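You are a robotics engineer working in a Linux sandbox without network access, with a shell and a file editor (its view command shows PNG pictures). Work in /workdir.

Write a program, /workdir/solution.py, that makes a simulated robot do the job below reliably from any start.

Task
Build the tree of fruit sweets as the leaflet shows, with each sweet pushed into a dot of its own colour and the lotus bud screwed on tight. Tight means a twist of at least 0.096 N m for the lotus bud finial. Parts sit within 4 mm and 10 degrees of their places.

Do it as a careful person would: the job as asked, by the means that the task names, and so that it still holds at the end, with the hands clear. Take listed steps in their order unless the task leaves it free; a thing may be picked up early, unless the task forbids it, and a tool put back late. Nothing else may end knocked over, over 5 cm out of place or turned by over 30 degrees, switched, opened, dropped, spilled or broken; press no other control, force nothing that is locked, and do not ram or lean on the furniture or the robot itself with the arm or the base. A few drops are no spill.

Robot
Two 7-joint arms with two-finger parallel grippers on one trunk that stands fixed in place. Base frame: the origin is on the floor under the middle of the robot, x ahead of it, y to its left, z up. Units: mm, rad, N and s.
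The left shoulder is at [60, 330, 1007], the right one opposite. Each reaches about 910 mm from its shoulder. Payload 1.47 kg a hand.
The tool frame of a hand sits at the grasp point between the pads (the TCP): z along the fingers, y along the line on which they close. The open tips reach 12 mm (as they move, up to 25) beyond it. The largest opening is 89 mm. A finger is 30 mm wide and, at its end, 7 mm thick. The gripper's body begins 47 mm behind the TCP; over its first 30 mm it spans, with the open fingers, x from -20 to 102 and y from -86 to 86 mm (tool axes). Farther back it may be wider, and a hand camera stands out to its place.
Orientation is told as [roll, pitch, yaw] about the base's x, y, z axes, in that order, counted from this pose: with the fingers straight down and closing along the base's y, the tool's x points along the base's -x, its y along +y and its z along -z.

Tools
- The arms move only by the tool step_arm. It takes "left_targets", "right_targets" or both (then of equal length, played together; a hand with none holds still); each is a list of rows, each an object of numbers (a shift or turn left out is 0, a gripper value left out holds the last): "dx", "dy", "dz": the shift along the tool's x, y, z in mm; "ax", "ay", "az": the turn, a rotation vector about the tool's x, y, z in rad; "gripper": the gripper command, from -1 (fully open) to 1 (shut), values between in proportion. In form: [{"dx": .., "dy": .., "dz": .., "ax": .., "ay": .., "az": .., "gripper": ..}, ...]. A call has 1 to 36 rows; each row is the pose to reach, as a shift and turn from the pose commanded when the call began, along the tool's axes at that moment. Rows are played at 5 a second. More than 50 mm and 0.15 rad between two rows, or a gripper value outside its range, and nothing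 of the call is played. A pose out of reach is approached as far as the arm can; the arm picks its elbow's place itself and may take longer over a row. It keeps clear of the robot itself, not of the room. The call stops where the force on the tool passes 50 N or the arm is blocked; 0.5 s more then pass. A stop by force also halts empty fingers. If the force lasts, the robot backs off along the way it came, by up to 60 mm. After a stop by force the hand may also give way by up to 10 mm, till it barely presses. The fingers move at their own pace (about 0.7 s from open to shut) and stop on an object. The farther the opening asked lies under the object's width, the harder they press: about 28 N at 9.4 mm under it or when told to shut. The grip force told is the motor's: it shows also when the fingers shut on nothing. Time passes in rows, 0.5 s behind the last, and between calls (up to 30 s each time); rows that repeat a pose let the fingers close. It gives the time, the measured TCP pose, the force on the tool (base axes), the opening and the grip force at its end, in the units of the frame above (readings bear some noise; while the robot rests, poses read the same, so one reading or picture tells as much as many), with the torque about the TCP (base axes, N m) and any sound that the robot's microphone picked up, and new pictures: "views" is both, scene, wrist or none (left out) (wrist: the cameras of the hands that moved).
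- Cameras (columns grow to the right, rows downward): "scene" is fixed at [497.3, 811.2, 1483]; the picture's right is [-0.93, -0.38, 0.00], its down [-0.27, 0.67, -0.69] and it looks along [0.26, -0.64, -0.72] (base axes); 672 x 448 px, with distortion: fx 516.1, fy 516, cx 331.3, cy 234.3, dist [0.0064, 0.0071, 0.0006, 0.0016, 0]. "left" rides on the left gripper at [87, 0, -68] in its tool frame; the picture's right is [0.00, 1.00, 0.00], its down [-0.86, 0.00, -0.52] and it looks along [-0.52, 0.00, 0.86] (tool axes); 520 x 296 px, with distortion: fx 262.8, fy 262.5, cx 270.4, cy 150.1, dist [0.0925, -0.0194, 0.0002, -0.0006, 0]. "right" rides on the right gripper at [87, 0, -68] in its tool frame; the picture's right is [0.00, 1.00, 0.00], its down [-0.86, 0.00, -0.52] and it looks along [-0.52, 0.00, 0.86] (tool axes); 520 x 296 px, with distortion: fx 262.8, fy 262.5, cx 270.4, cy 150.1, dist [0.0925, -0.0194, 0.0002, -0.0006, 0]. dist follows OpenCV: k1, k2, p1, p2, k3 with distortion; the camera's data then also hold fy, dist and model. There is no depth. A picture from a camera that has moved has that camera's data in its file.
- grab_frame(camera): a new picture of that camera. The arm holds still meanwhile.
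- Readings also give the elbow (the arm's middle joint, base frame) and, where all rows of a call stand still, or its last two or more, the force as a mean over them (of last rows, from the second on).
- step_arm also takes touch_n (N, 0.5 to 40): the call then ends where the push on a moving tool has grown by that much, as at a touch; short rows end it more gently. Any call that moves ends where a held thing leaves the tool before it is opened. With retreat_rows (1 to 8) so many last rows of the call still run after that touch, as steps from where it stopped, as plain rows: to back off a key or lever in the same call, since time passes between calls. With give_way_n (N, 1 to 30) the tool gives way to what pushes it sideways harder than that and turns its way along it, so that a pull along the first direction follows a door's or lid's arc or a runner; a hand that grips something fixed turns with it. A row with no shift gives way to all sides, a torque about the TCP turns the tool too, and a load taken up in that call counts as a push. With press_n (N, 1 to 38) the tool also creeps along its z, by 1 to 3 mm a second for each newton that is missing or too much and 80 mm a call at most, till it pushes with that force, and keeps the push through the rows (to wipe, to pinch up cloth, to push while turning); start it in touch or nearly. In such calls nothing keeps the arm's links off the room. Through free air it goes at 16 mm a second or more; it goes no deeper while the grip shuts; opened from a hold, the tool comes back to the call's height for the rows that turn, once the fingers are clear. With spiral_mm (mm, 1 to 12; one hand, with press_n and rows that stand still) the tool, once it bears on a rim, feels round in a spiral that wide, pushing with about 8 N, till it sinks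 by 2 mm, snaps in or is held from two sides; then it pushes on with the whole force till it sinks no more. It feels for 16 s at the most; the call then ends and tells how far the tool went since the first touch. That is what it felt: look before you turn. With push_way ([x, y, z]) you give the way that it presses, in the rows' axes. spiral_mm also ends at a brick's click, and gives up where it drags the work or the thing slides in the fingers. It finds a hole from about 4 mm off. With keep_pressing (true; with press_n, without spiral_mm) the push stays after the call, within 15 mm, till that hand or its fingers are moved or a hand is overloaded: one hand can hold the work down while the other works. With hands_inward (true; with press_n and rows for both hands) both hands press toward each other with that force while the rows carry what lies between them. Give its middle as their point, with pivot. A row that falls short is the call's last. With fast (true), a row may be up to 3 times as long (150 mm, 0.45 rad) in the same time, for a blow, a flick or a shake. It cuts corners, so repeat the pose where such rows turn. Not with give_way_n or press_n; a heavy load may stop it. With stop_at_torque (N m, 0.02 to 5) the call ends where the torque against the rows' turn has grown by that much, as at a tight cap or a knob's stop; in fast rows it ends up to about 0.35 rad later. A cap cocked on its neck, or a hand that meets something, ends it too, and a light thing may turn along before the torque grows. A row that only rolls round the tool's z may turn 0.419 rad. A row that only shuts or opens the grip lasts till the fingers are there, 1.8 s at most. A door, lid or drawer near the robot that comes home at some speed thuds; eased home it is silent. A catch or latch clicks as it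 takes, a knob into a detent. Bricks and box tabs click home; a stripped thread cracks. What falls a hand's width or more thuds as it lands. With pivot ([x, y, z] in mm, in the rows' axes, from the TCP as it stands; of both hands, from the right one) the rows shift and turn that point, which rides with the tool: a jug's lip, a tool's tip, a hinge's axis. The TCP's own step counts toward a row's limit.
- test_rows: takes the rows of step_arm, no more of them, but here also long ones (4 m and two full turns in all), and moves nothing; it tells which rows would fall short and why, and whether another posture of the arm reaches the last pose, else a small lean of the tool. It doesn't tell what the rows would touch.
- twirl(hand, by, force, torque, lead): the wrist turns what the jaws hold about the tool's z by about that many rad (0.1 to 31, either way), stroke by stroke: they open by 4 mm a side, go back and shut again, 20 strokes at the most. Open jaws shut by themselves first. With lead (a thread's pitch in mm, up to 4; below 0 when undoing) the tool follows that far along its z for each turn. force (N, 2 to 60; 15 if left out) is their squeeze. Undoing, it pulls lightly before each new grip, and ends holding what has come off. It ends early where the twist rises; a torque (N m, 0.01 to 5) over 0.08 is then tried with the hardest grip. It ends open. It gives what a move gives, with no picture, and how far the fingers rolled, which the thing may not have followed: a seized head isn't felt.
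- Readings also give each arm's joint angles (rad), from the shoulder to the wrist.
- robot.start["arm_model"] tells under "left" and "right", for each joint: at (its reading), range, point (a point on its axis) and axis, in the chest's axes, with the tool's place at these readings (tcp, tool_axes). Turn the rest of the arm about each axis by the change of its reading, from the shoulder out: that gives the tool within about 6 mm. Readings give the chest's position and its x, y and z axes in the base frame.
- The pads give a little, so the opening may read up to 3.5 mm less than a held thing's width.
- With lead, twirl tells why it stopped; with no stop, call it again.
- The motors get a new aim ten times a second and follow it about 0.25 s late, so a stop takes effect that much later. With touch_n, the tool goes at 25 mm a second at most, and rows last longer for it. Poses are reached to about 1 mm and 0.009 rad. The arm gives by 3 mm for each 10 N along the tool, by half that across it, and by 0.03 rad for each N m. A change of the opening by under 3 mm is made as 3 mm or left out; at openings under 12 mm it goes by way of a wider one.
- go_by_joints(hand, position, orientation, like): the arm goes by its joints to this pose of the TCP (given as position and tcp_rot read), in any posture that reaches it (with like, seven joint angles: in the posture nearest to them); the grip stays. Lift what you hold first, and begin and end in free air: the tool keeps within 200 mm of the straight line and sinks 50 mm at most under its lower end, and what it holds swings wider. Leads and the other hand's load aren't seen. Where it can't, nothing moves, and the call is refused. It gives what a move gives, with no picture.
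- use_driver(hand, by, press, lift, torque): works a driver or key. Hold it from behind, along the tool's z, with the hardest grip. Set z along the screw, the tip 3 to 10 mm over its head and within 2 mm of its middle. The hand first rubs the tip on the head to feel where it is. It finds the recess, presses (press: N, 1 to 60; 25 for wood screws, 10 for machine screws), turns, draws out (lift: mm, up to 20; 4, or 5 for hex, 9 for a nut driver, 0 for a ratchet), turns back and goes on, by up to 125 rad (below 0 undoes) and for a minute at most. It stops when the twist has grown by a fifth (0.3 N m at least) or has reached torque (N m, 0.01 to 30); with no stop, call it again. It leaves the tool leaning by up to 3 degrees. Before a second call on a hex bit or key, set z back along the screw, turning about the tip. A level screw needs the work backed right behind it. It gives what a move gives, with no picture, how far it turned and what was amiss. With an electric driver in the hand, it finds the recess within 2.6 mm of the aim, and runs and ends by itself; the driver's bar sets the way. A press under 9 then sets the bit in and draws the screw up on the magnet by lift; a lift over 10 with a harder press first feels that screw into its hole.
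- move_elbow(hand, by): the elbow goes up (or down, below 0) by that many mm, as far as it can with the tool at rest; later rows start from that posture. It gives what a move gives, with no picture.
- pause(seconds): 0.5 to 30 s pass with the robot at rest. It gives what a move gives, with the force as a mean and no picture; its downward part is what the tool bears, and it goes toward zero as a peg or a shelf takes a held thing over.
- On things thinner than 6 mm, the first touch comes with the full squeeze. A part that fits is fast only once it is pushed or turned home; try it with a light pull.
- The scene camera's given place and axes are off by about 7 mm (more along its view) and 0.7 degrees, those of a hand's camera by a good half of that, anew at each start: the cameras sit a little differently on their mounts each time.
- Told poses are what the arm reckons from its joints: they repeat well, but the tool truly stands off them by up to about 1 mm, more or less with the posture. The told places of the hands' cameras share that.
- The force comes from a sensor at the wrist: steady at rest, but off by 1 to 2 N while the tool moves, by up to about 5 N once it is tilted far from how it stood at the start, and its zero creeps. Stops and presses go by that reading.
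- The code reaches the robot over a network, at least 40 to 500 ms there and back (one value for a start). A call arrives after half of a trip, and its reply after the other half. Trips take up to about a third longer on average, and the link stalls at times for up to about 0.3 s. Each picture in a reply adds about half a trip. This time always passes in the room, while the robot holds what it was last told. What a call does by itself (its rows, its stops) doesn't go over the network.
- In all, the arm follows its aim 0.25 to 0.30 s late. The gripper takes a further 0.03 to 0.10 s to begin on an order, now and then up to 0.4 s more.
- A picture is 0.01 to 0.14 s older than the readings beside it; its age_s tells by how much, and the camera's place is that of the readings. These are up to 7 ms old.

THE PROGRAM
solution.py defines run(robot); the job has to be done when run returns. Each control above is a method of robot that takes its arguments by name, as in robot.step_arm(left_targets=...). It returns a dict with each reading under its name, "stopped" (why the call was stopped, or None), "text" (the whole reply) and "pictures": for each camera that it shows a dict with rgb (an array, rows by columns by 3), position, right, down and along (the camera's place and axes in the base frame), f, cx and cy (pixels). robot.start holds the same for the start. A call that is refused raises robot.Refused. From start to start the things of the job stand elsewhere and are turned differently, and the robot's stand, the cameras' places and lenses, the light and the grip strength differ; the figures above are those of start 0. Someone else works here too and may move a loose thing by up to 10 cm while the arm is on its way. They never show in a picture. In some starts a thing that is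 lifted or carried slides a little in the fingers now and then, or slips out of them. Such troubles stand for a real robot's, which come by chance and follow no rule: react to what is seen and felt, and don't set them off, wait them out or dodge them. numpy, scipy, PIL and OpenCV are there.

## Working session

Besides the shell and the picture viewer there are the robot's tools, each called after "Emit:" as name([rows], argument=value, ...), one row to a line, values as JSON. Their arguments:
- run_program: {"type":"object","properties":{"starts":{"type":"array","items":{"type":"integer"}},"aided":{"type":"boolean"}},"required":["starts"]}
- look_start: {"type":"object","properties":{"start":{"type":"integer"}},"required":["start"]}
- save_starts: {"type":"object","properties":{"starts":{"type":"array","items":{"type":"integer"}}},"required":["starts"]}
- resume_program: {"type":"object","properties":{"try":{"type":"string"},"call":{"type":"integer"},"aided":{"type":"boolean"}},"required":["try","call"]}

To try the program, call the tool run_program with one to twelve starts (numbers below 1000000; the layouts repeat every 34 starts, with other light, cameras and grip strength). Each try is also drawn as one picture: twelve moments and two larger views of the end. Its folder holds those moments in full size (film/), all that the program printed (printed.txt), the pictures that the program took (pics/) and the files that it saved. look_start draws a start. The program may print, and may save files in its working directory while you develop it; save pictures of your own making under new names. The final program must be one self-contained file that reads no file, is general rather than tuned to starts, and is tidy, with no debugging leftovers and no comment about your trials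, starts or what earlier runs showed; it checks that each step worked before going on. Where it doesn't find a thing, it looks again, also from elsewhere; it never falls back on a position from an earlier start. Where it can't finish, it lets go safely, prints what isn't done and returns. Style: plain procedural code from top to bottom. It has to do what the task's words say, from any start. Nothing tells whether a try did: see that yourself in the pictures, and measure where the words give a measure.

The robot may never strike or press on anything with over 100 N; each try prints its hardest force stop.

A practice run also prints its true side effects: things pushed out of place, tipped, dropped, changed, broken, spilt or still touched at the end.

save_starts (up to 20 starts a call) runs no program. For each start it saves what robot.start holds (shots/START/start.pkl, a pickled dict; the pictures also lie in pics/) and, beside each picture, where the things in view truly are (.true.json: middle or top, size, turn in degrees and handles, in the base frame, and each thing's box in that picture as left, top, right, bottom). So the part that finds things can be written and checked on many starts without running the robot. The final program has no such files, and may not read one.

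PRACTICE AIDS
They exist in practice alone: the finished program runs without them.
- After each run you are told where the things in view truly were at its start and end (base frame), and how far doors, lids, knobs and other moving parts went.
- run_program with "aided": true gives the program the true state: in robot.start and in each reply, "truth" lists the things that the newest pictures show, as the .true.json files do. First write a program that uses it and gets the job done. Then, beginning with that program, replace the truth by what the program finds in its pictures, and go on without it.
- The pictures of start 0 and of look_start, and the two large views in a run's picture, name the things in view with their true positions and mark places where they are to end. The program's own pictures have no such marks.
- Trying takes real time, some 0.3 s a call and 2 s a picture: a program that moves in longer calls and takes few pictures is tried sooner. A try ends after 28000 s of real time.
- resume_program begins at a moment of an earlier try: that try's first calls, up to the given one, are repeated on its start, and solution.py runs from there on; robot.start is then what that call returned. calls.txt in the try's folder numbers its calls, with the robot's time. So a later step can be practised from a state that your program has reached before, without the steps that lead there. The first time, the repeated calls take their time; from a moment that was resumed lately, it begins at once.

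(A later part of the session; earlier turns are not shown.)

```bash
cd /workdir; cat src/plan.py src/motion.py
```

```text
from find import *
#--
SHOULDERS = {'left': np.array([60.0, 330.0, 1007.0]), 'right': np.array([60.0, -330.0, 1007.0])}
BERTHS = {'small tier': 164, 'bud': 138}
CAMERA_PLACE, CAMERA_AXIS = np.array([87.0, 0.0, -68.0]), np.array([-0.52, 0.0, 0.86])
ARM_SPAN, WRIST_OFFSET, WRIST_LENGTH = 636.0, 76.0, 247.0


def bearing(hand, point):
    away = point[:3] - SHOULDERS[hand]
    return np.arctan2(away[1], away[0])


def attitude(heading, tilt):
    """Tool axes with the camera's side facing the heading and the fingers leaning that way by the tilt."""
    ahead = heading_vector(heading)
    x, z = ahead * np.cos(tilt) + UP * np.sin(tilt), ahead * np.sin(tilt) - UP * np.cos(tilt)
    return np.column_stack([x, np.cross(z, x), z])


def stretch(hand, position, axes):
    """How far the wrist has to be from the shoulder for this pose of the tool."""
    x, y, z = (SHOULDERS[hand] - position) @ axes
    return np.hypot(np.hypot(x, y) - WRIST_OFFSET, z + WRIST_LENGTH)


def within_reach(hand, position, heading, tilt):
    """The same pose, drawn toward the shoulder as far as it has to be."""
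    back = -heading_vector(bearing(hand, position))
    pull = next((pull for pull in range(0, 400, 4) if stretch(hand, position + pull * back, attitude(heading, tilt)) < ARM_SPAN + 3), 0)
    return position + pull * back, heading, tilt


def tip_length(opening):
    return np.sqrt(55 ** 2 - (opening / 2 - 9) ** 2) - 30


def gripper_hull(opening):
    """Points on the fingers, their links, the palm and the camera, in the tool's axes."""
    side, tip = opening / 2, tip_length(opening)
    boxes = [((-15, 15), (side, side + 7), (tip - 17, tip)), ((-15, 15), (side, side + 11), (tip - 36, tip - 18)),
             ((-17, 17), (side, side + 20), (tip - 48, tip - 46)), ((-20, 20), (8, side + 42), (tip - 68, tip - 62)),
             ((-42, 42), (4, 56), (-78, -77)), ((-48, -47), (4, 45), (-240, -90)), ((55, 103), (4, 46), (-48, -47))]
    half = np.vstack([list(itertools.product(*[np.linspace(low, high, 1 + int(np.ceil((high - low - 1) / 12))) for low, high in box]))
                      for box in boxes])
    return np.vstack([half, half * [1, -1, 1]])


def solids(job, without=()):
    """Everything on the table as upright cylinders: x, y, radius and top."""
    found = []
    for name, pose in job.things.items():
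        if name in without:
            continue
        if name == 'block':
            found += [(x, y, 31, z) for x, y, z in place(HOLES, pose)]
            continue
        if name in TIERS:
            shape = ((TIERS[name].radius, DISC), (TIERS[name].post, POST), (11, POST + PEG))
        else:
            shape = ((PLATE_RADIUS, PLATE_HEIGHT), (11, PLATE_HEIGHT + PEG)) if name == 'pedestal' else ((14.5, 35), (8, 48))
        found += [(*pose[:2], radius, pose[2] + height) for radius, height in shape]
    for spot, colour in job.sweets.items():
        if spot not in without:
            x, y, z = position_of(job, spot)
            found += [(x, y, girth(colour) / 2, z + 20), (x, y, 7, z + SWEETS[colour].profile[-1][0] + 2)]
    return np.reshape(found, (-1, 4))


def girth(colour):
    return 2 * max(radius for _, radius in SWEETS[colour].profile)


def clearance(points, obstacles, floor):
    """The smallest gap between points and cylinders; those no higher than the floor do not count."""
    obstacles = obstacles[(obstacles[:, 3] > floor + 1) & (distance(obstacles, points[0]) < 280 + obstacles[:, 2])]
    beside = distance(points[:, None], obstacles) - obstacles[:, 2]
    return np.maximum(beside, points[:, 2:] - obstacles[:, 3]).min(initial=50.0)


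def hold_point(grasp, tilt):
    """Where the middle of the grasp lies in the tool's axes when the finger tips are as deep as they may be."""
    across = -min(8.0, 25 * np.sin(tilt))
    depth = (grasp.depth - (15 + across) * np.sin(tilt)) / np.cos(tilt)
    return np.array([across, 0.0, tip_length(grasp.width) - depth])


def tool_at(grasp, foot, heading, tilt):
    """The pose of the hand (position, heading, tilt) that holds a thing whose foot is here."""
    return foot[:3] + grasp.height * UP - attitude(heading, tilt) @ hold_point(grasp, tilt), heading, tilt


def pose_cost(hand, grasp, foot, heading, tilt, obstacles):
    """How awkward it is for a hand to hold a thing whose foot is here."""
    position, axes = tool_at(grasp, foot, heading, tilt)[0], attitude(heading, tilt)
    span = max(stretch(hand, position + rise * UP, axes) for rise in (0, grasp.hover))
    turned = abs(heading - bearing(hand, foot))
    if span > ARM_SPAN or turned > 2.41:
        return np.inf
    gap = clearance(gripper_hull(grasp.opening) @ axes.T + position, obstacles, foot[2] + grasp.height - grasp.depth)
    return 0.25 * turned + 0.02 * max(0, span - ARM_SPAN + 20) + 0.03 * max(0, 7 - gap) ** 2 if gap > -1 else np.inf


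def plan_move(hands, grasp, source, target, obstacles, picks=None, turn=None):
    """The hand, tilt and headings that carry a thing best from one foot point to another.

    picks limits the headings at the source; with turn, the thing has to be turned by that much, give or take thirds.
    """
    best = SimpleNamespace(cost=np.inf)
    around = np.arange(-2.4, 2.41, 0.15)
    for tilt, hand in itertools.product(np.arange(0, 1.0, 0.08), hands):
        if 2 * tilt > best.cost:
            break
        starts = bearing(hand, source) + around if picks is None else picks
        costs = sorted((pose_cost(hand, grasp, source, heading, tilt, obstacles), heading) for heading in starts)
        for cost, pick in costs[:1 if turn is None else 20]:
            if cost + 2 * tilt >= best.cost:
                break
            ends = bearing(hand, target) + around if turn is None else pick + turn + np.arange(-3, 4) * THIRD
            more, put = min((pose_cost(hand, grasp, target, heading, tilt, obstacles), heading) for heading in ends)
            if cost + more + 2 * tilt < best.cost:
                best = SimpleNamespace(cost=cost + more + 2 * tilt, hand=hand, grasp=grasp, tilt=tilt, pick=pick, put=put)
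    return best


def sweet_grasp(colour):
    waist = SWEETS[colour].waist
    return SimpleNamespace(height=waist, depth=waist - 2.2, width=girth(colour), opening=girth(colour) + 11, hover=60)


def part_grasp(name):
    if name in TIERS:
        width = 2 * TIERS[name].post
        return SimpleNamespace(height=40.0, depth=19.0, width=width, opening=width + 22, hover=70)
    if name == 'pedestal':
        return SimpleNamespace(height=PLATE_HEIGHT + 7, depth=5.5, width=17.0, opening=38.0, hover=55)
    return SimpleNamespace(height=22.0, depth=14.0, width=28.6, opening=46.0, hover=65)


def footprints(job, without=()):
    """What stands on the table as x, y and radius."""
    found = [(*pose[:2], radius_of(name)) for name, pose in job.things.items() if name not in ('block', *without)]
    return np.array(found + [(x, y, 31) for x, y, _ in place(HOLES, job.things['block'])])


def radius_of(name):
    return TIERS[name].radius if name in TIERS else PLATE_RADIUS if name == 'pedestal' else 14.5


def room_at(points, prints):
    return (distance(points[..., None, :], prints) - prints[:, 2]).min(-1)


def on_table(job, points, radius):
    """Whether a thing of this radius stands within the part of the table that other things show to be there."""
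    prints = footprints(job)
    return ((points[..., 0] - radius > (prints[:, 0] - prints[:, 2]).min()) & (points[..., 0] + radius < prints[:, 0].max() + 40)
            & (abs(points[..., 1] - np.median(prints[:, 1])) < 800) & (points[..., 1] < prints[:, 1].max() + 130)
            & (points[..., 1] > prints[:, 1].min() - 130))


def choose_site(job):
    """A place for the tree that both arms reach, with room to work around it."""
    spots = table_grid(8).reshape(-1, 3) + TABLE * UP
    spots = spots[on_table(job, spots, 55) & (distance(spots, SHOULDERS['left']) < 625)]
    needs = {'large tier': 178, 'medium tier': 190}
    short = sum(np.maximum(need - distance(spots, job.things[name]), 0) for name, need in needs.items())
    short += np.maximum(134 - room_at(spots, footprints(job, job.things)), 0)
    crowded = sum(distance(spots, job.things[name]) < need for name, need in BERTHS.items())
    way = distance(spots, SHOULDERS['right']) + 0.2 * distance(spots, job.things['pedestal'])
    return spots[(way + 8 * short + 120 * crowded).argmin()]


def choose_berth(job, name, site):
    """A free place near a small part's present one, clear of the tree and of the pedestal's way there."""
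    spots = table_grid(8).reshape(-1, 3) + TABLE * UP
    spots = spots[on_table(job, spots, radius_of(name)) & (distance(spots, SHOULDERS['left']) < 680)]
    way = [(*(site + share * (job.things['pedestal'][:3] - site))[:2], PLATE_RADIUS) for share in np.linspace(0, 1, 8)]
    room = room_at(spots, np.vstack([footprints(job, [name]), way, (*site[:2], 100)])) - max(radius_of(name), 30)
    return spots[(distance(spots, job.things[name]) - 20 * np.minimum(room, 22)).argmin()]


def choose_route(job, site):
    """A corner by way of which the pedestal slides to its site, and the least room beside its way."""
    start, prints = job.things['pedestal'][:3], footprints(job, ['pedestal'])
    corners = table_grid(12).reshape(-1, 3) + TABLE * UP
    corners = corners[on_table(job, corners, 55) & (distance(corners, (start + site) / 2) < 130)]
    share = np.linspace(0.15, 1, 12)[:, None, None]
    room = np.minimum(*[room_at(end + share * (corners - end), prints).min(0) for end in (start, site)]) - PLATE_RADIUS
    best = (np.minimum(room, 15) - 0.05 * (distance(corners, start) + distance(corners, site))).argmax()
    return corners[best], room[best]
from plan import *
#--
HANDS = ('left', 'right')
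HANDS_DOWN = np.diag([-1.0, 1.0, -1.0])


class Stuck(Exception):
    """The job cannot go on."""


def tool_pose(job, hand):
    """The measured position and axes of a hand."""
    return (np.array(job.reply[hand + '_position'], float),
            Rotation.from_euler('xyz', job.reply[hand + '_tcp_rot']).as_matrix() @ HANDS_DOWN)


def opening_of(job, hand):
    return job.reply[hand + '_gripper_width']


def force_on(job, hand):
    return np.array(job.reply[hand + '_force'], float)


def aim_of(job, hand):
    """Position, heading and tilt that the hand was last sent to."""
    position, axes, wound = job.aims[hand]
    return position, wound + wrap(np.arctan2(axes[0, 1], -axes[1, 1]) - wound), np.arctan2(axes[2, 0], -axes[2, 2])


def take_bearings(job, hand):
    """Aims a hand where it stands; with its fingers down, the last joint tells how far its heading is wound up."""
    position, axes = tool_pose(job, hand)
    job.aims[hand] = position, axes, bearing(hand, position) + job.reply[hand + '_joint angles'][6] * np.sign(SHOULDERS[hand][1])


def go(job, hand, *stops, step=45.0, opening=None, **options):
    """Moves a hand through poses (position, heading, tilt); False if the move was stopped."""
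    path, last = [], aim_of(job, hand)
    for stop in stops:
        turn = np.hypot(stop[1] - last[1], stop[2] - last[2])
        count = int(max(np.linalg.norm(stop[0] - last[0]) / step, turn / 0.13)) + 1
        path += [[a + (b - a) * min(k / count, 1) for a, b in zip(last, stop)] for k in range(1, count + 2)]
        last = stop
    for first in range(0, len(path), 23):
        origin, axes, _ = job.aims[hand]
        rows = []
        for position, heading, tilt in path[first:first + 23]:
            change = np.r_[(position - origin) @ axes, Rotation.from_matrix(axes.T @ attitude(heading, tilt)).as_rotvec()]
            rows.append(dict(zip(('dx', 'dy', 'dz', 'ax', 'ay', 'az'), map(float, change))))
        if opening is not None:
            rows[0]['gripper'] = 1 - 2 * opening / 89
        job.reply = job.robot.step_arm(**{hand + '_targets': rows}, **options)
        reached, turned = tool_pose(job, hand)
        if job.reply['stopped'] or 'out of reach' in job.reply['text']:
            job.aims[hand] = reached, turned, min((row[1] for row in path), key=lambda its: np.linalg.norm(attitude(its, 0)[:, 1] - turned[:, 1]))
            return False
        sent = attitude(heading, tilt)
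        job.aims[hand] = (position + reached) / 2, Rotation.from_matrix([sent, turned]).mean().as_matrix(), heading
    return True


def raised(stop, height):
    return stop[0] + height * UP, stop[1], stop[2]


def grip(job, hand, opening):
    job.reply = job.robot.step_arm(**{hand + '_targets': [{'gripper': 1 - 2 * opening / 89}]})


def travel(job, hand, stop, hanging=0.0, opening=None):
    """Goes up, over everything on the table and down to a pose; hanging is how far a load reaches below the finger tips."""
    other = HANDS[hand == 'left']
    if job.working == other:
        park(job, other)
    job.working = hand
    start = aim_of(job, hand)
    level = max(solids(job)[:, 3].max(initial=800) + 42 + hanging, min(start[0][2], stop[0][2]))
    if distance(start[0], stop[0]) < 12 and abs(start[1] - stop[1]) < 0.2:
        return go(job, hand, stop, opening=opening)
    corners = [within_reach(hand, *raised(end, level - end[0][2])) for end in (start, stop) if end[0][2] < level - 3]
    return go(job, hand, *corners, stop, opening=opening)


def park(job, hand):
    """Takes a hand back to its own side, out of the other's way, with the elbow up."""
    side = np.sign(SHOULDERS[hand][1])
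    rest = SHOULDERS[hand] + [470, 170 * side, 40]
    if job.working == hand:
        travel(job, hand, (rest, aim_of(job, hand)[1], 0.0))
    heading = bearing(hand, rest)
    job.reply = job.robot.go_by_joints(hand=hand, position=rest.tolist(), orientation=[0.0, 0.0, wrap(heading + np.pi)],
                                       like=[-side * heading, 0.2, 0.0, 1.6, 0.0, 1.4, 0.0])
    take_bearings(job, hand)
    job.working = None


def look(job, name):
    picture = job.robot.grab_frame(camera=name)['pictures'][name]
    return make_view(picture, job.mounts[name], job.whites[name])


def lower(job, hand, stop, slow, touch):
    """Lowers a hand to a pose, the last stretch by feel; gives by how much it stays above it."""
    if aim_of(job, hand)[0][2] > stop[0][2] + slow + 2 and not go(job, hand, raised(stop, slow), step=20):
        return slow
    go(job, hand, stop, step=5 if slow > 22 else 2.5, touch_n=touch)
    return tool_pose(job, hand)[0][2] - stop[0][2]
```

```bash
cd /workdir; cat src/job.py; cat dev/wrap.py dev/build.py
```

```text
from motion import *
#--
LEVELS = {name: TABLE + PLATE_HEIGHT + POST * index for index, name in enumerate(TIERS)}
GOOD_MATCH = 0.6


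def spot_thing(job, view, name):
    """Score and rough pose of a thing anywhere in a view."""
    pattern, turns = pattern_of(job, name)
    known = job.things.get(name, np.array([0, 0, TABLE, 0]))
    allowed = None
    if name == 'bud':
        prints = footprints(job, ['bud'])
        allowed = lambda grid: np.float32(room_at(grid, prints) > 8)
    score, pose = best_match(view, pattern, known[2], turns, allowed)
    if pose is not None and name != 'block':
        pose[3] = known[3] + (wrap(pose[3] - known[3], THIRD) if name in TIERS else 0)
    return score, pose


def note_pose(job, name, pose):
    """Takes a thing's new pose; the parts of the tree move together."""
    old = job.things[name].copy()
    for part in job.tree if name in job.tree else [name]:
        job.things[part] = job.things[part] + (pose - old) * [1, 1, 0, 1]


def view_of(job, hand, target, turn, tilt, span=300.0):
    """A view of a place from a hand that stands well above it, turned so far from the way in which its arm points."""
    heading = bearing(hand, target) + turn
    position = target[:3] - attitude(heading, tilt) @ (CAMERA_PLACE + span * CAMERA_AXIS)
    hanging = PIN + 10 if job.holding else 0
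    position[2] = max(position[2], solids(job)[:, 3].max(initial=800) + 42 + hanging)
    travel(job, hand, within_reach(hand, position, heading, tilt), hanging, None if job.holding else 89)
    return look(job, hand)


def views_round(job, place):
    """New views, one after the other: of a place from several sides, then of the whole table."""
    hand = job.holding.hand if job.holding else HANDS[int(place[1] < 0)]
    inward = np.sign(-SHOULDERS[hand][1])
    for turn, tilt in ((0.0, 0.45), (-1.3 * inward, 0.1), (1.3 * inward, 0.1)):
        yield view_of(job, hand, place, turn, tilt)
    yield look(job, 'scene')
    if not job.holding:
        for y in (450, 150, -150):
            yield view_of(job, HANDS[y < 0], np.array([700.0, y, TABLE]), 0.0, 0.5, 420)


def locate(job, name):
    """Finds a thing that is not seen where it was thought to be, and measures it."""
    for view in views_round(job, job.things[name]):
        if view.picture['rgb'].shape == job.robot.start['pictures']['scene']['rgb'].shape:
            score, pose = spot_thing(job, view, name)
            if score < GOOD_MATCH:
                continue
            note_pose(job, name, pose)
            view = next(views_round(job, pose))
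        if measured_in(job, view, name):
            return
    raise Stuck(f'the {name} is nowhere to be seen')


def measured_in(job, view, name):
    """Takes a thing's exact pose from a view; False if it is not clearly seen there."""
    pose, clear = measure(job, view, name, job.things[name])
    if not clear:
        score, rough = spot_thing(job, view, name)
        if score > GOOD_MATCH:
            pose, clear = measure(job, view, name, rough)
    if clear:
        note_pose(job, name, pose)
    return clear


def unmoved(job, name, old):
    return distance(job.things[name], old) < 10 and abs(wrap(job.things[name][3] - old[3])) < 0.1


def survey(job):
    """Finds every part and tells the sweets by their colours."""
    views = [make_view(picture, job.mounts[name], job.whites[name]) for name, picture in job.robot.start['pictures'].items()]
    for hand in HANDS:
        park(job, hand)
    for name in ('pedestal', *TIERS, 'block', 'bud'):
        found, fresh = [(*spot_thing(job, view, name), view) for view in views], views_round(job, np.array([700.0, 200.0, TABLE]))
        while max(score for score, _, _ in found) < GOOD_MATCH:
            views.append(next(fresh, None))
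            if views[-1] is None:
                raise Stuck(f'the {name} is nowhere to be seen')
            found.append((*spot_thing(job, views[-1], name), views[-1]))
        job.things[name] = max(found, key=lambda match: match[0] + 0.15 * (match[2].picture['rgb'].shape[0] < 400))[1]
    for view in itertools.chain(views, views_round(job, job.things['block'])):
        score, pose = spot_thing(job, view, 'block')
        votes = sweet_colours(view, pose)
        ranked = np.sort(votes)
        if (np.bincount(votes.argmax(1), minlength=len(SWEETS)) == 3).all() and (ranked[:, -1] > 0.12 + 1.3 * ranked[:, -2]).all():
            job.things['block'] = pose
            job.sweets = {('block', index): list(SWEETS)[kind] for index, kind in enumerate(votes.argmax(1))}
            return
    raise Stuck('the sweets in the block cannot be told apart')


def calibrate(job, hand):
    """Finds how a hand's camera sits on its mount by turning the hand over the large tier's dots."""
    name = 'large tier'
    for attempt in range(3):
        centre = job.things[name][:3]
        position = within_reach(hand, centre + 150 * UP - 25 * heading_vector(bearing(hand, centre)), 0.0, 0.0)[0]
        pictures = []
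        for turn in (2.4, 1.2, 0.0, -1.2):
            travel(job, hand, (position, bearing(hand, position) + turn * (1 if hand == 'right' else -1), 0.0), opening=89)
            pictures.append(look(job, hand).picture)
        seen = []
        for picture, part in itertools.product(pictures, TIERS):
            view = make_view(picture, job.mounts[hand], job.whites[hand])
            score, pose = spot_thing(job, view, part)
            if score > 0.3 and distance(pose, job.things[part]) < 45:
                pose = measure(job, view, part, pose)[0]
                seen += [(picture, part, point, pixel) for point, pixel in sightings(job, view, part, pose, 4)]
        parts = sorted({part for _, part, _, _ in seen})

        def unpack(x):
            return x[:6] * [5, 5, 5, 0.008, 0.008, 0.008], {
                part: job.things[part] + np.insert(x[6 + 3 * k:9 + 3 * k], 2, 0) * [40, 40, 0, 0.5] for k, part in enumerate(parts)}

        def errors(x):
            mount, poses = unpack(x)
            views = {id(picture): camera(picture, mount) for picture in pictures}
            return np.r_[np.ravel([project(views[id(picture)], place(point, poses[part])) - pixel
                                   for picture, part, point, pixel in seen]), 0.4 * x]

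        fit = least_squares(errors, np.zeros(6 + 3 * len(parts)), loss='soft_l1', f_scale=0.6)
        good = np.hypot(*fit.fun[:2 * len(seen)].reshape(-1, 2).T) < 2
        if len({id(mark[0]) for mark, fits in zip(seen, good) if fits}) >= 3 and good.sum() >= 9 and good.mean() > 0.85:
            job.mounts[hand], poses = unpack(fit.x)
            for part, pose in poses.items():
                note_pose(job, part, pose)
            return
        locate(job, name)
    raise Stuck(f'the {hand} camera cannot be calibrated')


def hover(job, plan, foot, heading):
    travel(job, plan.hand, raised(tool_at(plan.grasp, foot, heading, plan.tilt), plan.grasp.hover), opening=plan.grasp.opening)


def holds(job, plan):
    return -4.5 < opening_of(job, plan.hand) - plan.grasp.width < 2.5


def take(job, plan, foot):
    """Lowers the open fingers round a thing and shuts them; if they do not get it, they open and rise again."""
    stop = tool_at(plan.grasp, foot, plan.pick, plan.tilt)
    if lower(job, plan.hand, stop, plan.grasp.hover - 22, 5) < 2.5:
        grip(job, plan.hand, 0)
        if holds(job, plan):
            job.holding = plan
            return True
    let_go(job, plan)
    return False


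def let_go(job, plan):
    grip(job, plan.hand, plan.grasp.opening)
    job.holding = None
    go(job, plan.hand, within_reach(plan.hand, *raised(aim_of(job, plan.hand), plan.grasp.hover)), step=25)


def approach(job, name, make_plan):
    """Brings the open hand over a thing, planning anew whenever it turns out to stand elsewhere."""
    checked = False
    for attempt in range(6):
        plan, old = make_plan(), job.things[name].copy()
        if plan.cost < np.inf:
            hover(job, plan, plan.source(), plan.pick)
            job.view = look(job, plan.hand)
            seen = measured_in(job, job.view, name)
            if (seen or checked) and unmoved(job, name, old):
                return plan
            if seen:
                continue
        elif checked:
            break
        locate(job, name)
        checked = True
    raise Stuck(f'no hand can get at the {name}')


def plan_part(job, hands, name, target, **limits):
    plan = plan_move(hands, part_grasp(name), job.things[name], target, solids(job, [name]), **limits)
    plan.source = lambda: job.things[name]
    return plan


def move_aside(job, name, site):
    """Stands the small tier or the bud out of the tree's way."""
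    for attempt in range(3):
        berth = choose_berth(job, name, site)
        plan = approach(job, name, lambda: plan_part(job, ['left'], name, berth))
        if take(job, plan, job.things[name]):
            pose = job.things.pop(name)
            stop = tool_at(plan.grasp, berth, plan.put, plan.tilt)
            travel(job, plan.hand, raised(stop, 15), hanging=25)
            lower(job, plan.hand, raised(stop, -1), 16, 6)
            job.things[name] = np.r_[berth, pose[3] + plan.put - plan.pick]
            let_go(job, plan)
            if not measured_in(job, look(job, plan.hand), name):
                locate(job, name)
            if distance(job.things[name], berth) < 20:
                return
    raise Stuck(f'the {name} cannot be moved out of the way')


def approach_peg(job, site):
    """Brings the open hand over the pedestal's peg, square to one of its sides."""
    def make_plan():
        return plan_part(job, ['left'], 'pedestal', site, picks=job.things['pedestal'][3] + np.pi / 6 + np.arange(-6, 7) * np.pi / 3)

    for attempt in range(4):
        plan = approach(job, 'pedestal', make_plan)
        pose = job.things['pedestal']
        turn, clear = peg_turn(job.view, pose)
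        if clear < 0.25:
            turn, clear = peg_turn(view_of(job, 'left', pose[:3] + PLATE_HEIGHT * UP, attempt - 1.0, 0.3, 200), pose)
        change = wrap(turn - pose[3], THIRD)
        pose[3] += change * (clear > 0.25)
        if clear > 0.25 and abs(change) < 0.12:
            plan.pick = pose[3] + np.pi / 6 + np.pi / 3 * round((plan.pick - pose[3] - np.pi / 6) * 3 / np.pi)
            hover(job, plan, pose, plan.pick)
            return plan
    raise Stuck("the pedestal's peg cannot be made out")


def stand_pedestal(job):
    """Step 1: the pedestal goes to where both arms can work on it."""
    for attempt in range(6):
        site = choose_site(job)
        for name, need in BERTHS.items():
            if distance(site, job.things[name]) < need - 6:
                move_aside(job, name, site)
        plan = approach_peg(job, site)
        pose, grasp = job.things['pedestal'], plan.grasp
        if distance(pose, site) < 14:
            job.tree = ['pedestal']
            return
        corner, _ = choose_route(job, site)
        if take(job, plan, pose):
            way = [tool_at(grasp, foot + 13 * UP, heading, plan.tilt)
                   for foot, heading in ((pose[:3], plan.pick), (corner, (plan.pick + plan.put) / 2), (site, plan.put))]
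            go(job, 'left', way[0], step=4) and go(job, 'left', *way[1:], step=14)
            position, heading, tilt = aim_of(job, 'left')
            foot = position - tool_at(grasp, np.zeros(3), heading, tilt)[0]
            job.things['pedestal'] = np.array([*foot[:2], TABLE, pose[3] + heading - plan.pick])
            if holds(job, plan):
                go(job, 'left', raised(tool_at(grasp, job.things['pedestal'], heading, tilt), -2), step=3)
            let_go(job, plan)
    raise Stuck('the pedestal does not get to its place')


def settle(job, plan, foot, heading, travel_in, tries):
    """Lowers the held thing until it is home; where it bears on a rim, it tries the places and turns beside it."""
    hand, grasp = plan.hand, plan.grasp
    for ahead, aside, turn in tries:
        stop = tool_at(grasp, foot[:3] + ahead * heading_vector(heading) + aside * heading_vector(heading + np.pi / 2),
                       heading + turn, plan.tilt)
        go(job, hand, raised(stop, travel_in + 4), step=15)
        for push in range(3):
            short = lower(job, hand, raised(stop, -2.5), travel_in + 6, 6) - 2.5
            if not holds(job, plan):
                return False
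            if short < 1.8:
                return True
            if short > travel_in - 5:
                break
            sideways = force_on(job, hand) * [1, 1, 0]
            stop = (stop[0] + np.clip(0.3 * sideways, -1.5, 1.5), *stop[1:])
            go(job, hand, raised(stop, short + 1.5))
        go(job, hand, raised(aim_of(job, hand), travel_in + 4 - short), step=6)
    return False


def stack_tier(job, name):
    """Steps 2, 4 and 6: a tier goes onto the three-sided peg at the top of the tree."""
    below, grasp = job.tree[-1], part_grasp(name)

    def make_plan():
        seat = np.array([*job.things[below][:2], LEVELS[name]])
        return plan_part(job, HANDS if below != 'pedestal' else ['left'], name, seat,
                         turn=wrap(job.things[below][3] - job.things[name][3], THIRD))

    for attempt in range(4):
        plan = approach(job, name, make_plan)
        if not take(job, plan, job.things[name]):
            continue
        source, top = job.things.pop(name), job.things[below]
        heading = plan.put + wrap(top[3] - source[3] - plan.put + plan.pick, THIRD)
        seat = np.array([*top[:2], LEVELS[name], source[3] + heading - plan.pick])
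        go(job, plan.hand, raised(aim_of(job, plan.hand), 12), step=6)
        look(job, plan.hand)
        travel(job, plan.hand, raised(tool_at(grasp, seat, heading, plan.tilt), 30), hanging=25)
        look(job, plan.hand)
        tries = [(0, 0, 0), (0, 0, 0.1), (0, 0, -0.1), (2, 0, 0), (-2, 0, 0), (0, 2, 0), (0, -2, 0)]
        if holds(job, plan) and settle(job, plan, seat, heading, PEG, tries):
            job.things[name] = seat
            job.tree.append(name)
            let_go(job, plan)
            if measured_in(job, look(job, plan.hand), name):
                return
        raise Stuck(f'the {name} does not go onto its peg')
    raise Stuck(f'the {name} cannot be picked up')


def plan_sweet(job, dot):
    """The best way to bring any sweet of the dot's colour to it."""
    colour = TIERS[dot[0]].dots[dot[1]]
    plans = []
    for hole in [spot for spot, its in job.sweets.items() if its == colour and spot[0] == 'block']:
        plans.append(plan_move(HANDS, sweet_grasp(colour), position_of(job, hole), position_of(job, dot), solids(job, [hole])))
        plans[-1].hole = hole
    plan = min(plans, key=lambda plan: plan.cost)
    plan.source = lambda: position_of(job, plan.hole)
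    return plan


def plant_sweet(job, dot):
    name, colour = dot[0], TIERS[dot[0]].dots[dot[1]]
    for attempt in range(4):
        plan = approach(job, 'block', lambda: plan_sweet(job, dot))
        if not take(job, plan, position_of(job, plan.hole)):
            continue
        del job.sweets[plan.hole]
        look(job, plan.hand)
        go(job, plan.hand, raised(aim_of(job, plan.hand), PIN + 6), step=7)
        stop = tool_at(plan.grasp, position_of(job, dot), plan.put, plan.tilt)
        if holds(job, plan):
            travel(job, plan.hand, raised(stop, plan.grasp.hover + 10), hanging=PIN + 4)
        if not holds(job, plan):
            print('DROPPED', colour)
            look(job, plan.hand); look(job, 'scene')
            job.holding = None
            spot = np.r_[aim_of(job, plan.hand)[0][:2], TABLE]
            for turn, tilt in ((0, 0.45), (1.3, 0.1), (-1.3, 0.1)):
                view_of(job, plan.hand, spot, turn, tilt)
            return
        if not measured_in(job, look(job, plan.hand), name):
            locate(job, name)
            travel(job, plan.hand, raised(tool_at(plan.grasp, position_of(job, dot), plan.put, plan.tilt), plan.grasp.hover), hanging=PIN + 4)
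        tries = [(0, 0, 0), (3, 0, 0), (-3, 0, 0), (0, 3, 0), (0, -3, 0), (6, 0, 0), (-6, 0, 0)]
        if settle(job, plan, position_of(job, dot), plan.put, PIN, tries):
            job.sweets[dot] = colour
            let_go(job, plan)
            look(job, plan.hand)
            return
        look(job, plan.hand); look(job, 'scene')
        print('NOT IN', colour)
        let_go(job, plan)
        look(job, plan.hand)
        return
    raise Stuck(f'no {SWEETS[colour].name} can be picked up')


def fill_tier(job, name):
    """Steps 3, 5 and 7: a sweet goes into each dot of its colour, first those that the left hand reaches best."""
    dots = [(name, index) for index in range(len(TIERS[name].dots))]
    for dot in sorted(dots, key=lambda dot: -distance(position_of(job, dot), SHOULDERS['right'])):
        plant_sweet(job, dot)


def screw_bud(job):
    """Step 8: the bud goes onto the stud and is turned tight."""
    grasp, name = part_grasp('bud'), 'small tier'
    seat_of = lambda: job.things[name][:3] + (POST + 6.7) * UP
    for attempt in range(4):
        plan = approach(job, 'bud', lambda: plan_part(job, ['left'], 'bud', seat_of()))
        if not take(job, plan, job.things['bud']):
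            continue
        job.things.pop('bud')
        look(job, 'left')
        travel(job, 'left', raised(tool_at(grasp, seat_of(), plan.put, plan.tilt), 40), hanging=10)
        measured_in(job, look(job, 'left'), name)
        tries = [(0, 0, 0), (2, 0, 0), (-2, 0, 0), (0, 2, 0), (0, -2, 0)]
        ok = holds(job, plan) and settle(job, plan, seat_of(), plan.put, 6, tries)
        look(job, 'left')
        let_go(job, plan)
        look(job, 'left')
        break
    top = seat_of() + 27 * UP
    for attempt in range(12):
        heading = bearing('left', top)
        go(job, 'left', (top + 30 * UP, heading, 0.0), opening=44) if attempt == 0 else None
        go(job, 'left', (top - min(attempt, 6) * UP, heading, 0.0), step=10)
        job.reply = job.robot.twirl(hand='left', by=6.3, force=20, torque=0.15, lead=1.0)
        take_bearings(job, 'left')
        print(job.reply['text'][-160:])
        if job.reply['stopped']:
            break
    go(job, 'left', raised(aim_of(job, 'left'), 50), opening=60)
    look(job, 'left')
    park(job, 'left')
    look(job, 'scene')


def run(robot):
    job = SimpleNamespace(robot=robot, reply=robot.start, things={}, sweets={}, tree=[], aims={}, holding=None, working=None,
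                          mounts={name: np.zeros(6) for name in robot.start['pictures']},
                          whites={name: table_white(picture) for name, picture in robot.start['pictures'].items()})
    for hand in HANDS:
        take_bearings(job, hand)
    try:
        survey(job)
        calibrate(job, 'left')
        stand_pedestal(job)
        for name in TIERS:
            stack_tier(job, name)
            if name == 'large tier':
                calibrate(job, 'right')
            fill_tier(job, name)
        screw_bud(job)
    except Stuck as trouble:
        print('Not done:', trouble)


# ---- development wrapper
import pickle, time, traceback, copy
np.set_printoptions(suppress=True, precision=1, linewidth=220)
LOG = []
DEV = SimpleNamespace(job=None, t0=time.time(), n=0)
def _truth(r):
    return r.get('truth') or []
class Spy:
    def __init__(s, robot): s.r = robot; s.start = robot.start; s.Refused = robot.Refused; LOG.append(('start', {}, robot.start, None))
    def __getattr__(s, name):
        def call(**kw):
            r = getattr(s.r, name)(**kw); DEV.n += 1; j = DEV.job
            st = None if j is None else copy.deepcopy(dict(things=j.things, sweets=j.sweets, mounts=j.mounts, tree=j.tree, holding=j.holding and SimpleNamespace(**{k: v for k, v in vars(j.holding).items() if not callable(v)}), whites=j.whites))
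            LOG.append((name, kw, r, st))
            if name != 'grab_frame':
                h = kw.get('hand') or ('left' if 'left_targets' in kw else 'right')
                rows = kw.get(h + '_targets', [])
                print(f"  #{DEV.n} {r['time']:.1f} {h[0]} {len(rows)}", np.array(r[h + '_position']), np.degrees(r[h + '_tcp_rot']), 'F', r[h + '_force'], 'T', r[h + '_ft_torque'][2], 'w', r[h + '_gripper_width'], r[h + '_grasp_force'], 'touch' if 'touch_n' in kw else '', r['stopped'] or '', *[l for l in r['text'].split('\n') if l.startswith(('sound', 'heard', 'micro', 'note')) or 'out of reach' in l])
            else:
                print(f"  #{DEV.n} look", kw['camera'], *[f"[{t['name']} {t['centre']} yaw {t['yaw']} tilt {t['tilt']} foot {t['foot_top_z'][0]}]" for t in _truth(r) if t['tilt'] > 1 or j is not None and j.holding is not None and np.linalg.norm(np.array(t['centre']) - tool_pose(j, j.holding.hand)[0]) < 36])
            return r
        return call
def _trace(name, after=None):
    f = globals()[name]
    def g(job, *a, **k):
        DEV.job = job
        print(f'> {name}', *[x for x in a if isinstance(x, (str, tuple))], f'real {time.time() - DEV.t0:.0f}')
        out = f(job, *a, **k)
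        if after: after(job, out, *a)
        return out
    globals()[name] = g
def _cmp(job, name):
    T = _truth(LOG[-1][2]); p = job.things.get(name)
    if p is None: return ''
    if name == 'block':
        e = [np.array(min(T, key=lambda t: distance(t['centre'], position_of(job, s)))['centre'][:2]) - position_of(job, s)[:2] for s in job.sweets if s[0] == 'block' and T]
        e = [x for x in e if np.hypot(*x) < 15]
        return f'{p[:3]} {np.degrees(p[3]):.1f} err {-np.mean(e, 0) if e else None}'
    t = [t for t in T if name.split()[0] in t['name']]
    return f'{p[:3]} {np.degrees(p[3]):.1f}' + (f" err {p[:2] - t[0]['centre'][:2]} {(np.degrees(p[3]) - t[0]['yaw'] - 30) % 120 - 60:.1f} foot {t[0]['foot_top_z'][0]}" if t else '')
for _n in ('survey', 'stand_pedestal', 'stack_tier', 'plant_sweet', 'screw_bud', 'move_aside', 'approach_peg', 'recover', 'fetch_lying'):
    if _n in globals(): _trace(_n)
_trace('calibrate', lambda job, out, hand: print('  mount', job.mounts[hand] * [1, 1, 1, 1e3, 1e3, 1e3]))
_trace('measured_in', lambda job, out, view, name: print('  =', out, _cmp(job, name)))
_trace('locate', lambda job, out, name, *a: print('  located', name, job.things[name]))
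_trace('settle', lambda job, out, plan, *a: print('  = settle', out, plan.hand, f'tilt {np.degrees(plan.tilt):.0f}'))
_run = run
def run(robot):
    import sys, re
    out, sys.stdout = sys.stdout, open('dev.txt', 'w', buffering=1)
    try: _run(Spy(robot))
    except Exception: traceback.print_exc(file=sys.stdout)
    finally:
        print('real', round(time.time() - DEV.t0), 'calls', DEV.n); pickle.dump(LOG, open('log.pkl', 'wb'))
        sys.stdout = out
        print(*[l[:110] for l in open('dev.txt').read().split('\n') if re.match('DROP|NOT|Not|real|Trace|\\w+Error|\\w*Refused|! ', l)][:12], sep='\n')
import sys,os
parts=[open('/workdir/src/vision.py').read().rstrip('\n')]
for n in('find','plan','motion','job'):
    parts.append(open(f'/workdir/src/{n}.py').read().split('#--\n',1)[1].rstrip('\n'))
s='\n\n\n'.join(parts)+'\n'
for f in sys.argv[1:]: s+=open(f'/workdir/dev/{f}.py').read()
open('/workdir/solution.py','w').write(s);compile(s,'solution.py','exec')
```

```bash
cd /workdir; cat dev/t9.py dev/drop.py dev/dr.py dev/lp.py dev/ed.py; ls runs; python dev/dr.py 013_start0 013_start3 013_start6 013_start8 2>&1 | head -60
```

```text
import pickle,sys,time; sys.path[:0]=['src']
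from job import *
np.set_printoptions(suppress=True,precision=1,linewidth=220)
N={'red':'chilli','yellow':'mango ','orange':'orange','purple':'mangosteen','pink':'rose','bud':'bud','small tier':'small','large tier':'large'}
cases=[(3,38,'bud'),(0,40,'bud'),(6,38,'bud'),(8,40,'bud'),(3,22,'small tier'),(8,24,'small tier'),(3,78,'orange'),(3,94,'purple'),(3,94,'red'),(3,110,'orange'),(3,168,'purple'),(3,215,'pink'),(3,231,'yellow'),(3,231,'red'),(3,247,'pink'),(8,80,'yellow'),(8,96,'purple'),(8,96,'orange'),(8,153,'pink'),(8,185,'pink'),(8,225,'red'),(8,257,'yellow'),(8,80,'purple'),(3,78,'yellow')]
ims=[];D={}
for s,i,kind in cases:
    L=D.setdefault(s,pickle.load(open(f'runs/013_start{s}/log.pkl','rb')))
    idx=[k for k in range(i,i+6) if L[k][0]=='grab_frame' and 'left' in L[k][2]['pictures']]; st=L[idx[0]][3]; job=SimpleNamespace(**st)
    if kind=='small tier': job.things={k:v for k,v in job.things.items() if k!=kind}
    views=[make_view(L[k][2]['pictures']['left'],job.mounts['left'],job.whites['left']) for k in idx]
    v=views[0]; near=v.origin+v.axes[:,2]*330
    t0=time.time(); sc,foot,turn=fit_loose(job,views,kind,near); u=turn.apply(UP)
    H={'red':12.5,'yellow':9.5,'orange':4.5,'purple':5.5,'pink':7,'bud':24,'small tier':36}[kind]; c=foot+H*u
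    T=[t for k in idx for t in L[k][2]['truth'] if N[kind] in t['name']]; t=min(T,key=lambda t:np.linalg.norm(t['centre']-c)) if T else None
    print(s,i,kind,f'{sc:.2f} {time.time()-t0:.1f}s',c,'lean',round(np.degrees(np.arccos(u[2]))),t and (c-t['centre'],t['tilt']))
    row=[]
    for v in views:
        x,y=project(v,c).round().astype(int); R=60 if 'tier' in kind else 36
        im=cv2.resize(cv2.getRectSubPix(v.picture['rgb'],(2*R,2*R),(float(x),float(y))),(170,170),interpolation=cv2.INTER_CUBIC)
        for col,pts in loose_pattern(kind)[0]:
            for p in (project(v,turn.apply(pts)+foot)-[x,y]+R)*85/R: cv2.circle(im,tuple(int(a) for a in p),1,(0,255,255),-1)
        row.append(im)
    ims.append(np.hstack((row+row)[:3]))
cv2.imwrite('/tmp/a.png',np.vstack([np.hstack(ims[k:k+3]) for k in range(0,len(ims),3)])[...,::-1])


def run(robot):
    job = SimpleNamespace(robot=robot, reply=robot.start, things={}, sweets={}, tree=[], holding=None, working=None,
                          mounts={name: np.zeros(6) for name in robot.start['pictures']},
                          whites={name: table_white(picture) for name, picture in robot.start['pictures'].items()})
    job.aims = {hand: tool_pose(job, hand) for hand in HANDS}
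    survey(job); calibrate(job, 'left')
    rng = np.random.default_rng(int(job.things['bud'][0] * 10))
    def fling(plan, at, speed, name):
        way = heading_vector(rng.uniform(-1.0, 1.0)); h = plan.put
        a = tool_at(plan.grasp, at - way * speed * 0.9, h, plan.tilt)
        travel(job, 'left', a, hanging=25)
        if not holds(job, plan): print('! SLIPPED', name)
        axes = job.aims['left'][1]; d = way @ axes * speed / 5
        rows = [dict(dx=float(d[0] * k), dy=float(d[1] * k), dz=float(d[2] * k)) for k in range(1, 7)]
        rows[2]['gripper'] = 1 - 2 * (plan.grasp.width + 14) / 89
        job.reply = robot.step_arm(left_targets=rows); job.aims['left'] = tool_pose(job, 'left'); job.holding = None
        go(job, 'left', within_reach('left', *raised(aim_of(job, 'left'), 40)))
        job.reply = robot.pause(seconds=2)
        print('FLING', name, at, speed, way)
    def shots(at, n):
        for turn, tilt, span in ((0, 0.45, 330), (1.2, 0.2, 230), (-1.2, 0.2, 230))[:n]:
            view_of(job, 'left', at, turn, tilt, span)
    for name in ('small tier', 'bud'):
        at = np.array([700.0, 620.0, TABLE + (rng.choice([130, 190]) if name != 'bud' else rng.choice([15, 40, 90]))])
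        if name != 'bud': at[:2] = job.things[name][:2] + [10, 0]
        plan = approach(job, name, lambda: plan_part(job, ['left'], name, at))
        take(job, plan, job.things[name]); job.things.pop(name)
        go(job, 'left', raised(aim_of(job, 'left'), 15))
        fling(plan, at, 100 * (name == 'bud'), name); shots(np.r_[at[:2], TABLE], 3)
    for k in range(15):
        onto = ['table', 'table', 'tier', 'table', 'block'][k % 5]
        at = {'table': np.array([rng.uniform(640, 720), rng.uniform(540, 680), TABLE]), 'tier': job.things['large tier'][:3] + [-45, rng.choice([-45, 45]), 15],
              'block': job.things['block'][:3] + [rng.uniform(-30, 30), rng.uniform(-10, 70), 0]}[onto]
        at = at + UP * (rng.choice([70, 110, 190]) if onto != 'block' else 80)
        holes = list(job.sweets); plans = []
        for i in rng.permutation(len(holes)):
            hole = holes[i]; colour = job.sweets[hole]
            plan = plan_move(['left'], sweet_grasp(colour), position_of(job, hole), at, solids(job, [hole]))
            if plan.cost < np.inf: break
        else: break
        hover(job, plan, position_of(job, hole), plan.pick)
        pose, ok = measure(job, look(job, 'left'), 'block', job.things['block'])
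        if ok: job.things['block'] = pose
        ok = take(job, plan, position_of(job, hole)); del job.sweets[hole]
        if not ok: continue
        go(job, 'left', raised(aim_of(job, 'left'), PIN + 6), step=7)
        fling(plan, at, rng.choice([0, 100, 200]) * (onto == 'table'), SWEETS[colour].name + ' ' + onto)
        shots(np.r_[at[:2], TABLE], 3 if k % 5 in (2, 3, 4) else 1)
    look(job, 'scene')
import pickle,sys,re,numpy as np
np.set_printoptions(suppress=True,precision=0,linewidth=220)
for run in sys.argv[1:]:
    L=pickle.load(open(f'runs/{run}/log.pkl','rb')); print('==',run)
    n=0; F=[]
    for l in open(f'runs/{run}/dev.txt'):
        m=re.match(r'\s+#(\d+)',l)
        if m: n=int(m[1])
        if l.startswith('FLING'): F.append((n,l.strip()))
        if l.startswith('!'): print(l.strip())
    known=[]
    for k,(n,l) in enumerate(F):
        end=F[k+1][0]-6 if k+1<len(F) else len(L)
        name=l.split()[1]; at=np.array(re.search(r'\[(.*?)\]',l)[1].split(),float); new=None; looks=[]
        for i in range(n,end):
            if L[i][0]!='grab_frame': continue
            looks.append(i)
            for t in L[i][2]['truth']:
                if (name+' ' in t['name']) and (t['tilt']>3 or 'sweet' not in t['name']) and not any(np.linalg.norm(np.array(t['centre'])-c)<4 for c in known): new=new or t
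        if new: known.append(np.array(new['centre']))
        heard=[x for i in range(n-2,n+1) for x in L[i][2]['text'].split('\n') if 'heard' in x]
        print(re.sub(r'\[[^\]]*\]$','',re.sub(' +',' ',l[6:])),looks[:3],'->',new and (np.array(new['centre']),'d',round(np.linalg.norm(np.array(new['centre'][:2])-at[:2])),'tilt',new['tilt'],new['foot_top_z']),sum(h.count('thud') for h in heard))
# usage: lp.py out scale cols run:i,j,k ...
import pickle,sys,numpy as np,cv2
out,scale,cols=sys.argv[1],float(sys.argv[2]),int(sys.argv[3]); ims=[]
for a in sys.argv[4:]:
    run,idx=a.split(':'); L=pickle.load(open(f'/workdir/runs/{run}/log.pkl','rb'))
    for i in map(int,idx.split(',')):
        for c,p in L[i][2]['pictures'].items():
            im=cv2.resize(p['rgb'][...,::-1],None,fx=scale*520/p['rgb'].shape[1],fy=scale*296/p['rgb'].shape[0],interpolation=cv2.INTER_CUBIC).copy()
            cv2.putText(im,f'{run} {i} {c}',(3,12),0,0.42,(0,255,255),1); ims.append(im)
while len(ims)%cols: ims.append(ims[0]*0)
cv2.imwrite(out,np.vstack([np.hstack(ims[k:k+cols]) for k in range(0,len(ims),cols)]))
def sub(p,*pairs):
    s=open(p).read()
    for old,new in zip(pairs[::2],pairs[1::2]):
        assert s.count(old)==1,(p,old,s.count(old))
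        s=s.replace(old,new)
    open(p,'w').write(s)
def swap(p,start,end,new):
    s=open(p).read(); a=s.index(start); b=s.index(end,a+1) if end else len(s)
    open(p,'w').write(s[:a]+new+s[b:])
003_start8
004_start0
005_start0
006_start0
007_start0
008_start0
009_start0
010_start1
010_start14
010_start5
010_start9
011_start0
011_start1
011_start10
011_start11
011_start2
011_start3
011_start4
011_start5
011_start6
011_start7
011_start8
011_start9
012_start12
012_start13
012_start14
012_start15
012_start16
012_start17
012_start18
012_start19
012_start20
012_start21
012_start22
012_start23
013_start0
013_start3
013_start6
013_start8
014_start0
== 013_start0
small tier [598.6 360.4 910. ] 0  [22, 24, 26] -> (array([599., 360., 756.]), 'd', 1, 'tilt', 0, [720.0, 792.0]) 1
bud [700. 620. 735.] 100  [40, 42, 44] -> None 0
== 013_start3
small tier [606.4 321.7 910. ] 0  [22, 24, 26] -> (array([606., 322., 756.]), 'd', 0, 'tilt', 0, [720.0, 792.0]) 1
bud [700. 620. 760.] 100  [38, 40, 42] -> None 0
orange table [703.1 663.3 910. ] 200  [54, 56] -> (array([818., 699., 732.]), 'd', 120, 'tilt', 90, [716.0, 749.0]) 1
chilli table [683.8 604.8 910. ] 0  [66, 68] -> (array([615., 516., 728.]), 'd', 112, 'tilt', 91, [716.0, 740.0]) 1
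orange tier [743.4 360.9 805. ] 0  [78, 80, 82] -> (array([647., 373., 732.]), 'd', 97, 'tilt', 90, [715.0, 749.0]) 0
mangosteen table [690.4 581.3 830. ] 200  [94, 96, 98] -> (array([617., 544., 730.]), 'd', 82, 'tilt', 62, [705.0, 755.0]) 1
orange block [594. -79.9 800. ] 0  [110, 112, 114] -> (array([600., -90., 755.]), 'd', 12, 'tilt', 90, [740.0, 769.0]) 0
rose apple table [642. 586.9 910. ] 200  [126, 128] -> None 4
chilli table [644.7 584.7 830. ] 0  [139, 141] -> (array([723., 586., 728.]), 'd', 78, 'tilt', 91, [717.0, 739.0]) 1
mango tier [743.4 450.9 925. ] 0  [151, 153, 155] -> (array([357., 794.,  11.]), 'd', 517, 'tilt', 88, [-5.0, 26.0]) 3
mangosteen table [708.4 654. 910. ] 200  [168, 170, 172] -> (array([715., 575., 733.]), 'd', 79, 'tilt', 90, [716.0, 749.0]) 1
chilli table [697.9 636.4 830. ] 100  [191, 193] -> (array([786., 673., 728.]), 'd', 95, 'tilt', 91, [719.0, 737.0]) 1
mango table [713.1 560.3 910. ] 200  [203, 205] -> (array([750., 560., 731.]), 'd', 37, 'tilt', 88, [718.0, 743.0]) 1
rose apple tier [743.4 450.9 845. ] 0  [215, 217, 219] -> None 1
mangosteen table [702.2 645.6 910. ] 200  [231, 233, 235] -> (array([646., 671., 733.]), 'd', 62, 'tilt', 90, [715.0, 750.0]) 1
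rose apple block [ 607.7 -110.7 800. ] 0  [247, 249, 251] -> None 0
== 013_start6
small tier [603.9 336.1 910. ] 0  [22, 24, 26] -> (array([614., 340., 756.]), 'd', 11, 'tilt', 0, [720.0, 792.0]) 1
bud [700. 620. 810.] 100  [38, 40, 42] -> None 1
== 013_start8
small tier [610.2 304.8 850. ] 0  [24, 26, 28] -> (array([605., 294., 756.]), 'd', 12, 'tilt', 0, [720.0, 792.0]) 1
bud [700. 620. 810.] 100  [40, 42, 44] -> None 0
rose apple table [704.3 606.4 790. ] 100  [56, 58] -> None 0
orange table [692. 635.6 790. ] 0  [68, 70] -> (array([656., 552., 729.]), 'd', 91, 'tilt', 61, [707.0, 752.0]) 0
mango tier [737.4 364.7 805. ] 0  [80, 82, 84] -> (array([747., 424., 746.]), 'd', 60, 'tilt', 88, [732.0, 760.0]) 0
mangosteen table [704.6 606.8 830. ] 100  [96, 98, 100] -> (array([655., 605., 738.]), 'd', 50, 'tilt', 133, [713.0, 763.0]) 1
mangosteen block [ 595.9 -105.7 800. ] 0  [112, 114, 116] -> (array([1218., -164.,   13.]), 'd', 625, 'tilt', 90, [-4.0, 29.0]) 1
orange table [696.8 550.1 910. ] 200  [129, 131] -> (array([594., 419., 732.]), 'd', 167, 'tilt', 90, [715.0, 749.0]) 1
chilli table [663.5 554. 910. ] 100  [141, 143] -> (array([625., 487., 728.]), 'd', 77, 'tilt', 91, [716.0, 739.0]) 1
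rose apple tier [737.4 454.7 845. ] 0  [153, 155, 157] -> None 1
chilli table [642.6 582.2 830. ] 0  [169, 171, 173] -> (array([790., 758., 728.]), 'd', 229, 'tilt', 91, [719.0, 737.0]) 1
rose apple block [637.7 -93.4 800. ] 0  [185, 187, 189] -> None 0
mangosteen table [694.3 625.8 910. ] 0  [201, 203] -> (array([660., 565., 738.]), 'd', 70, 'tilt', 133, [712.0, 764.0]) 1
orange table [694. 660.6 910. ] 200  [213, 215] -> (array([643., 511., 732.]), 'd', 158, 'tilt', 90, [715.0, 749.0]) 1
chilli tier [737.4 364.7 925. ] 0  [225, 227, 229] -> (array([765., 339., 744.]), 'd', 38, 'tilt', 91, [733.0, 754.0]) 1
mango table [678.3 583.9 790. ] 0  [241, 243, 245] -> (array([705., 547., 730.]), 'd', 46, 'tilt', 88, [716.0, 744.0]) 0
mango block [633.5 -47.6 800. ] 0  [257, 259, 261] -> (array([789.,  -4., 732.]), 'd', 161, 'tilt', 106, [712.0, 753.0]) 0
```

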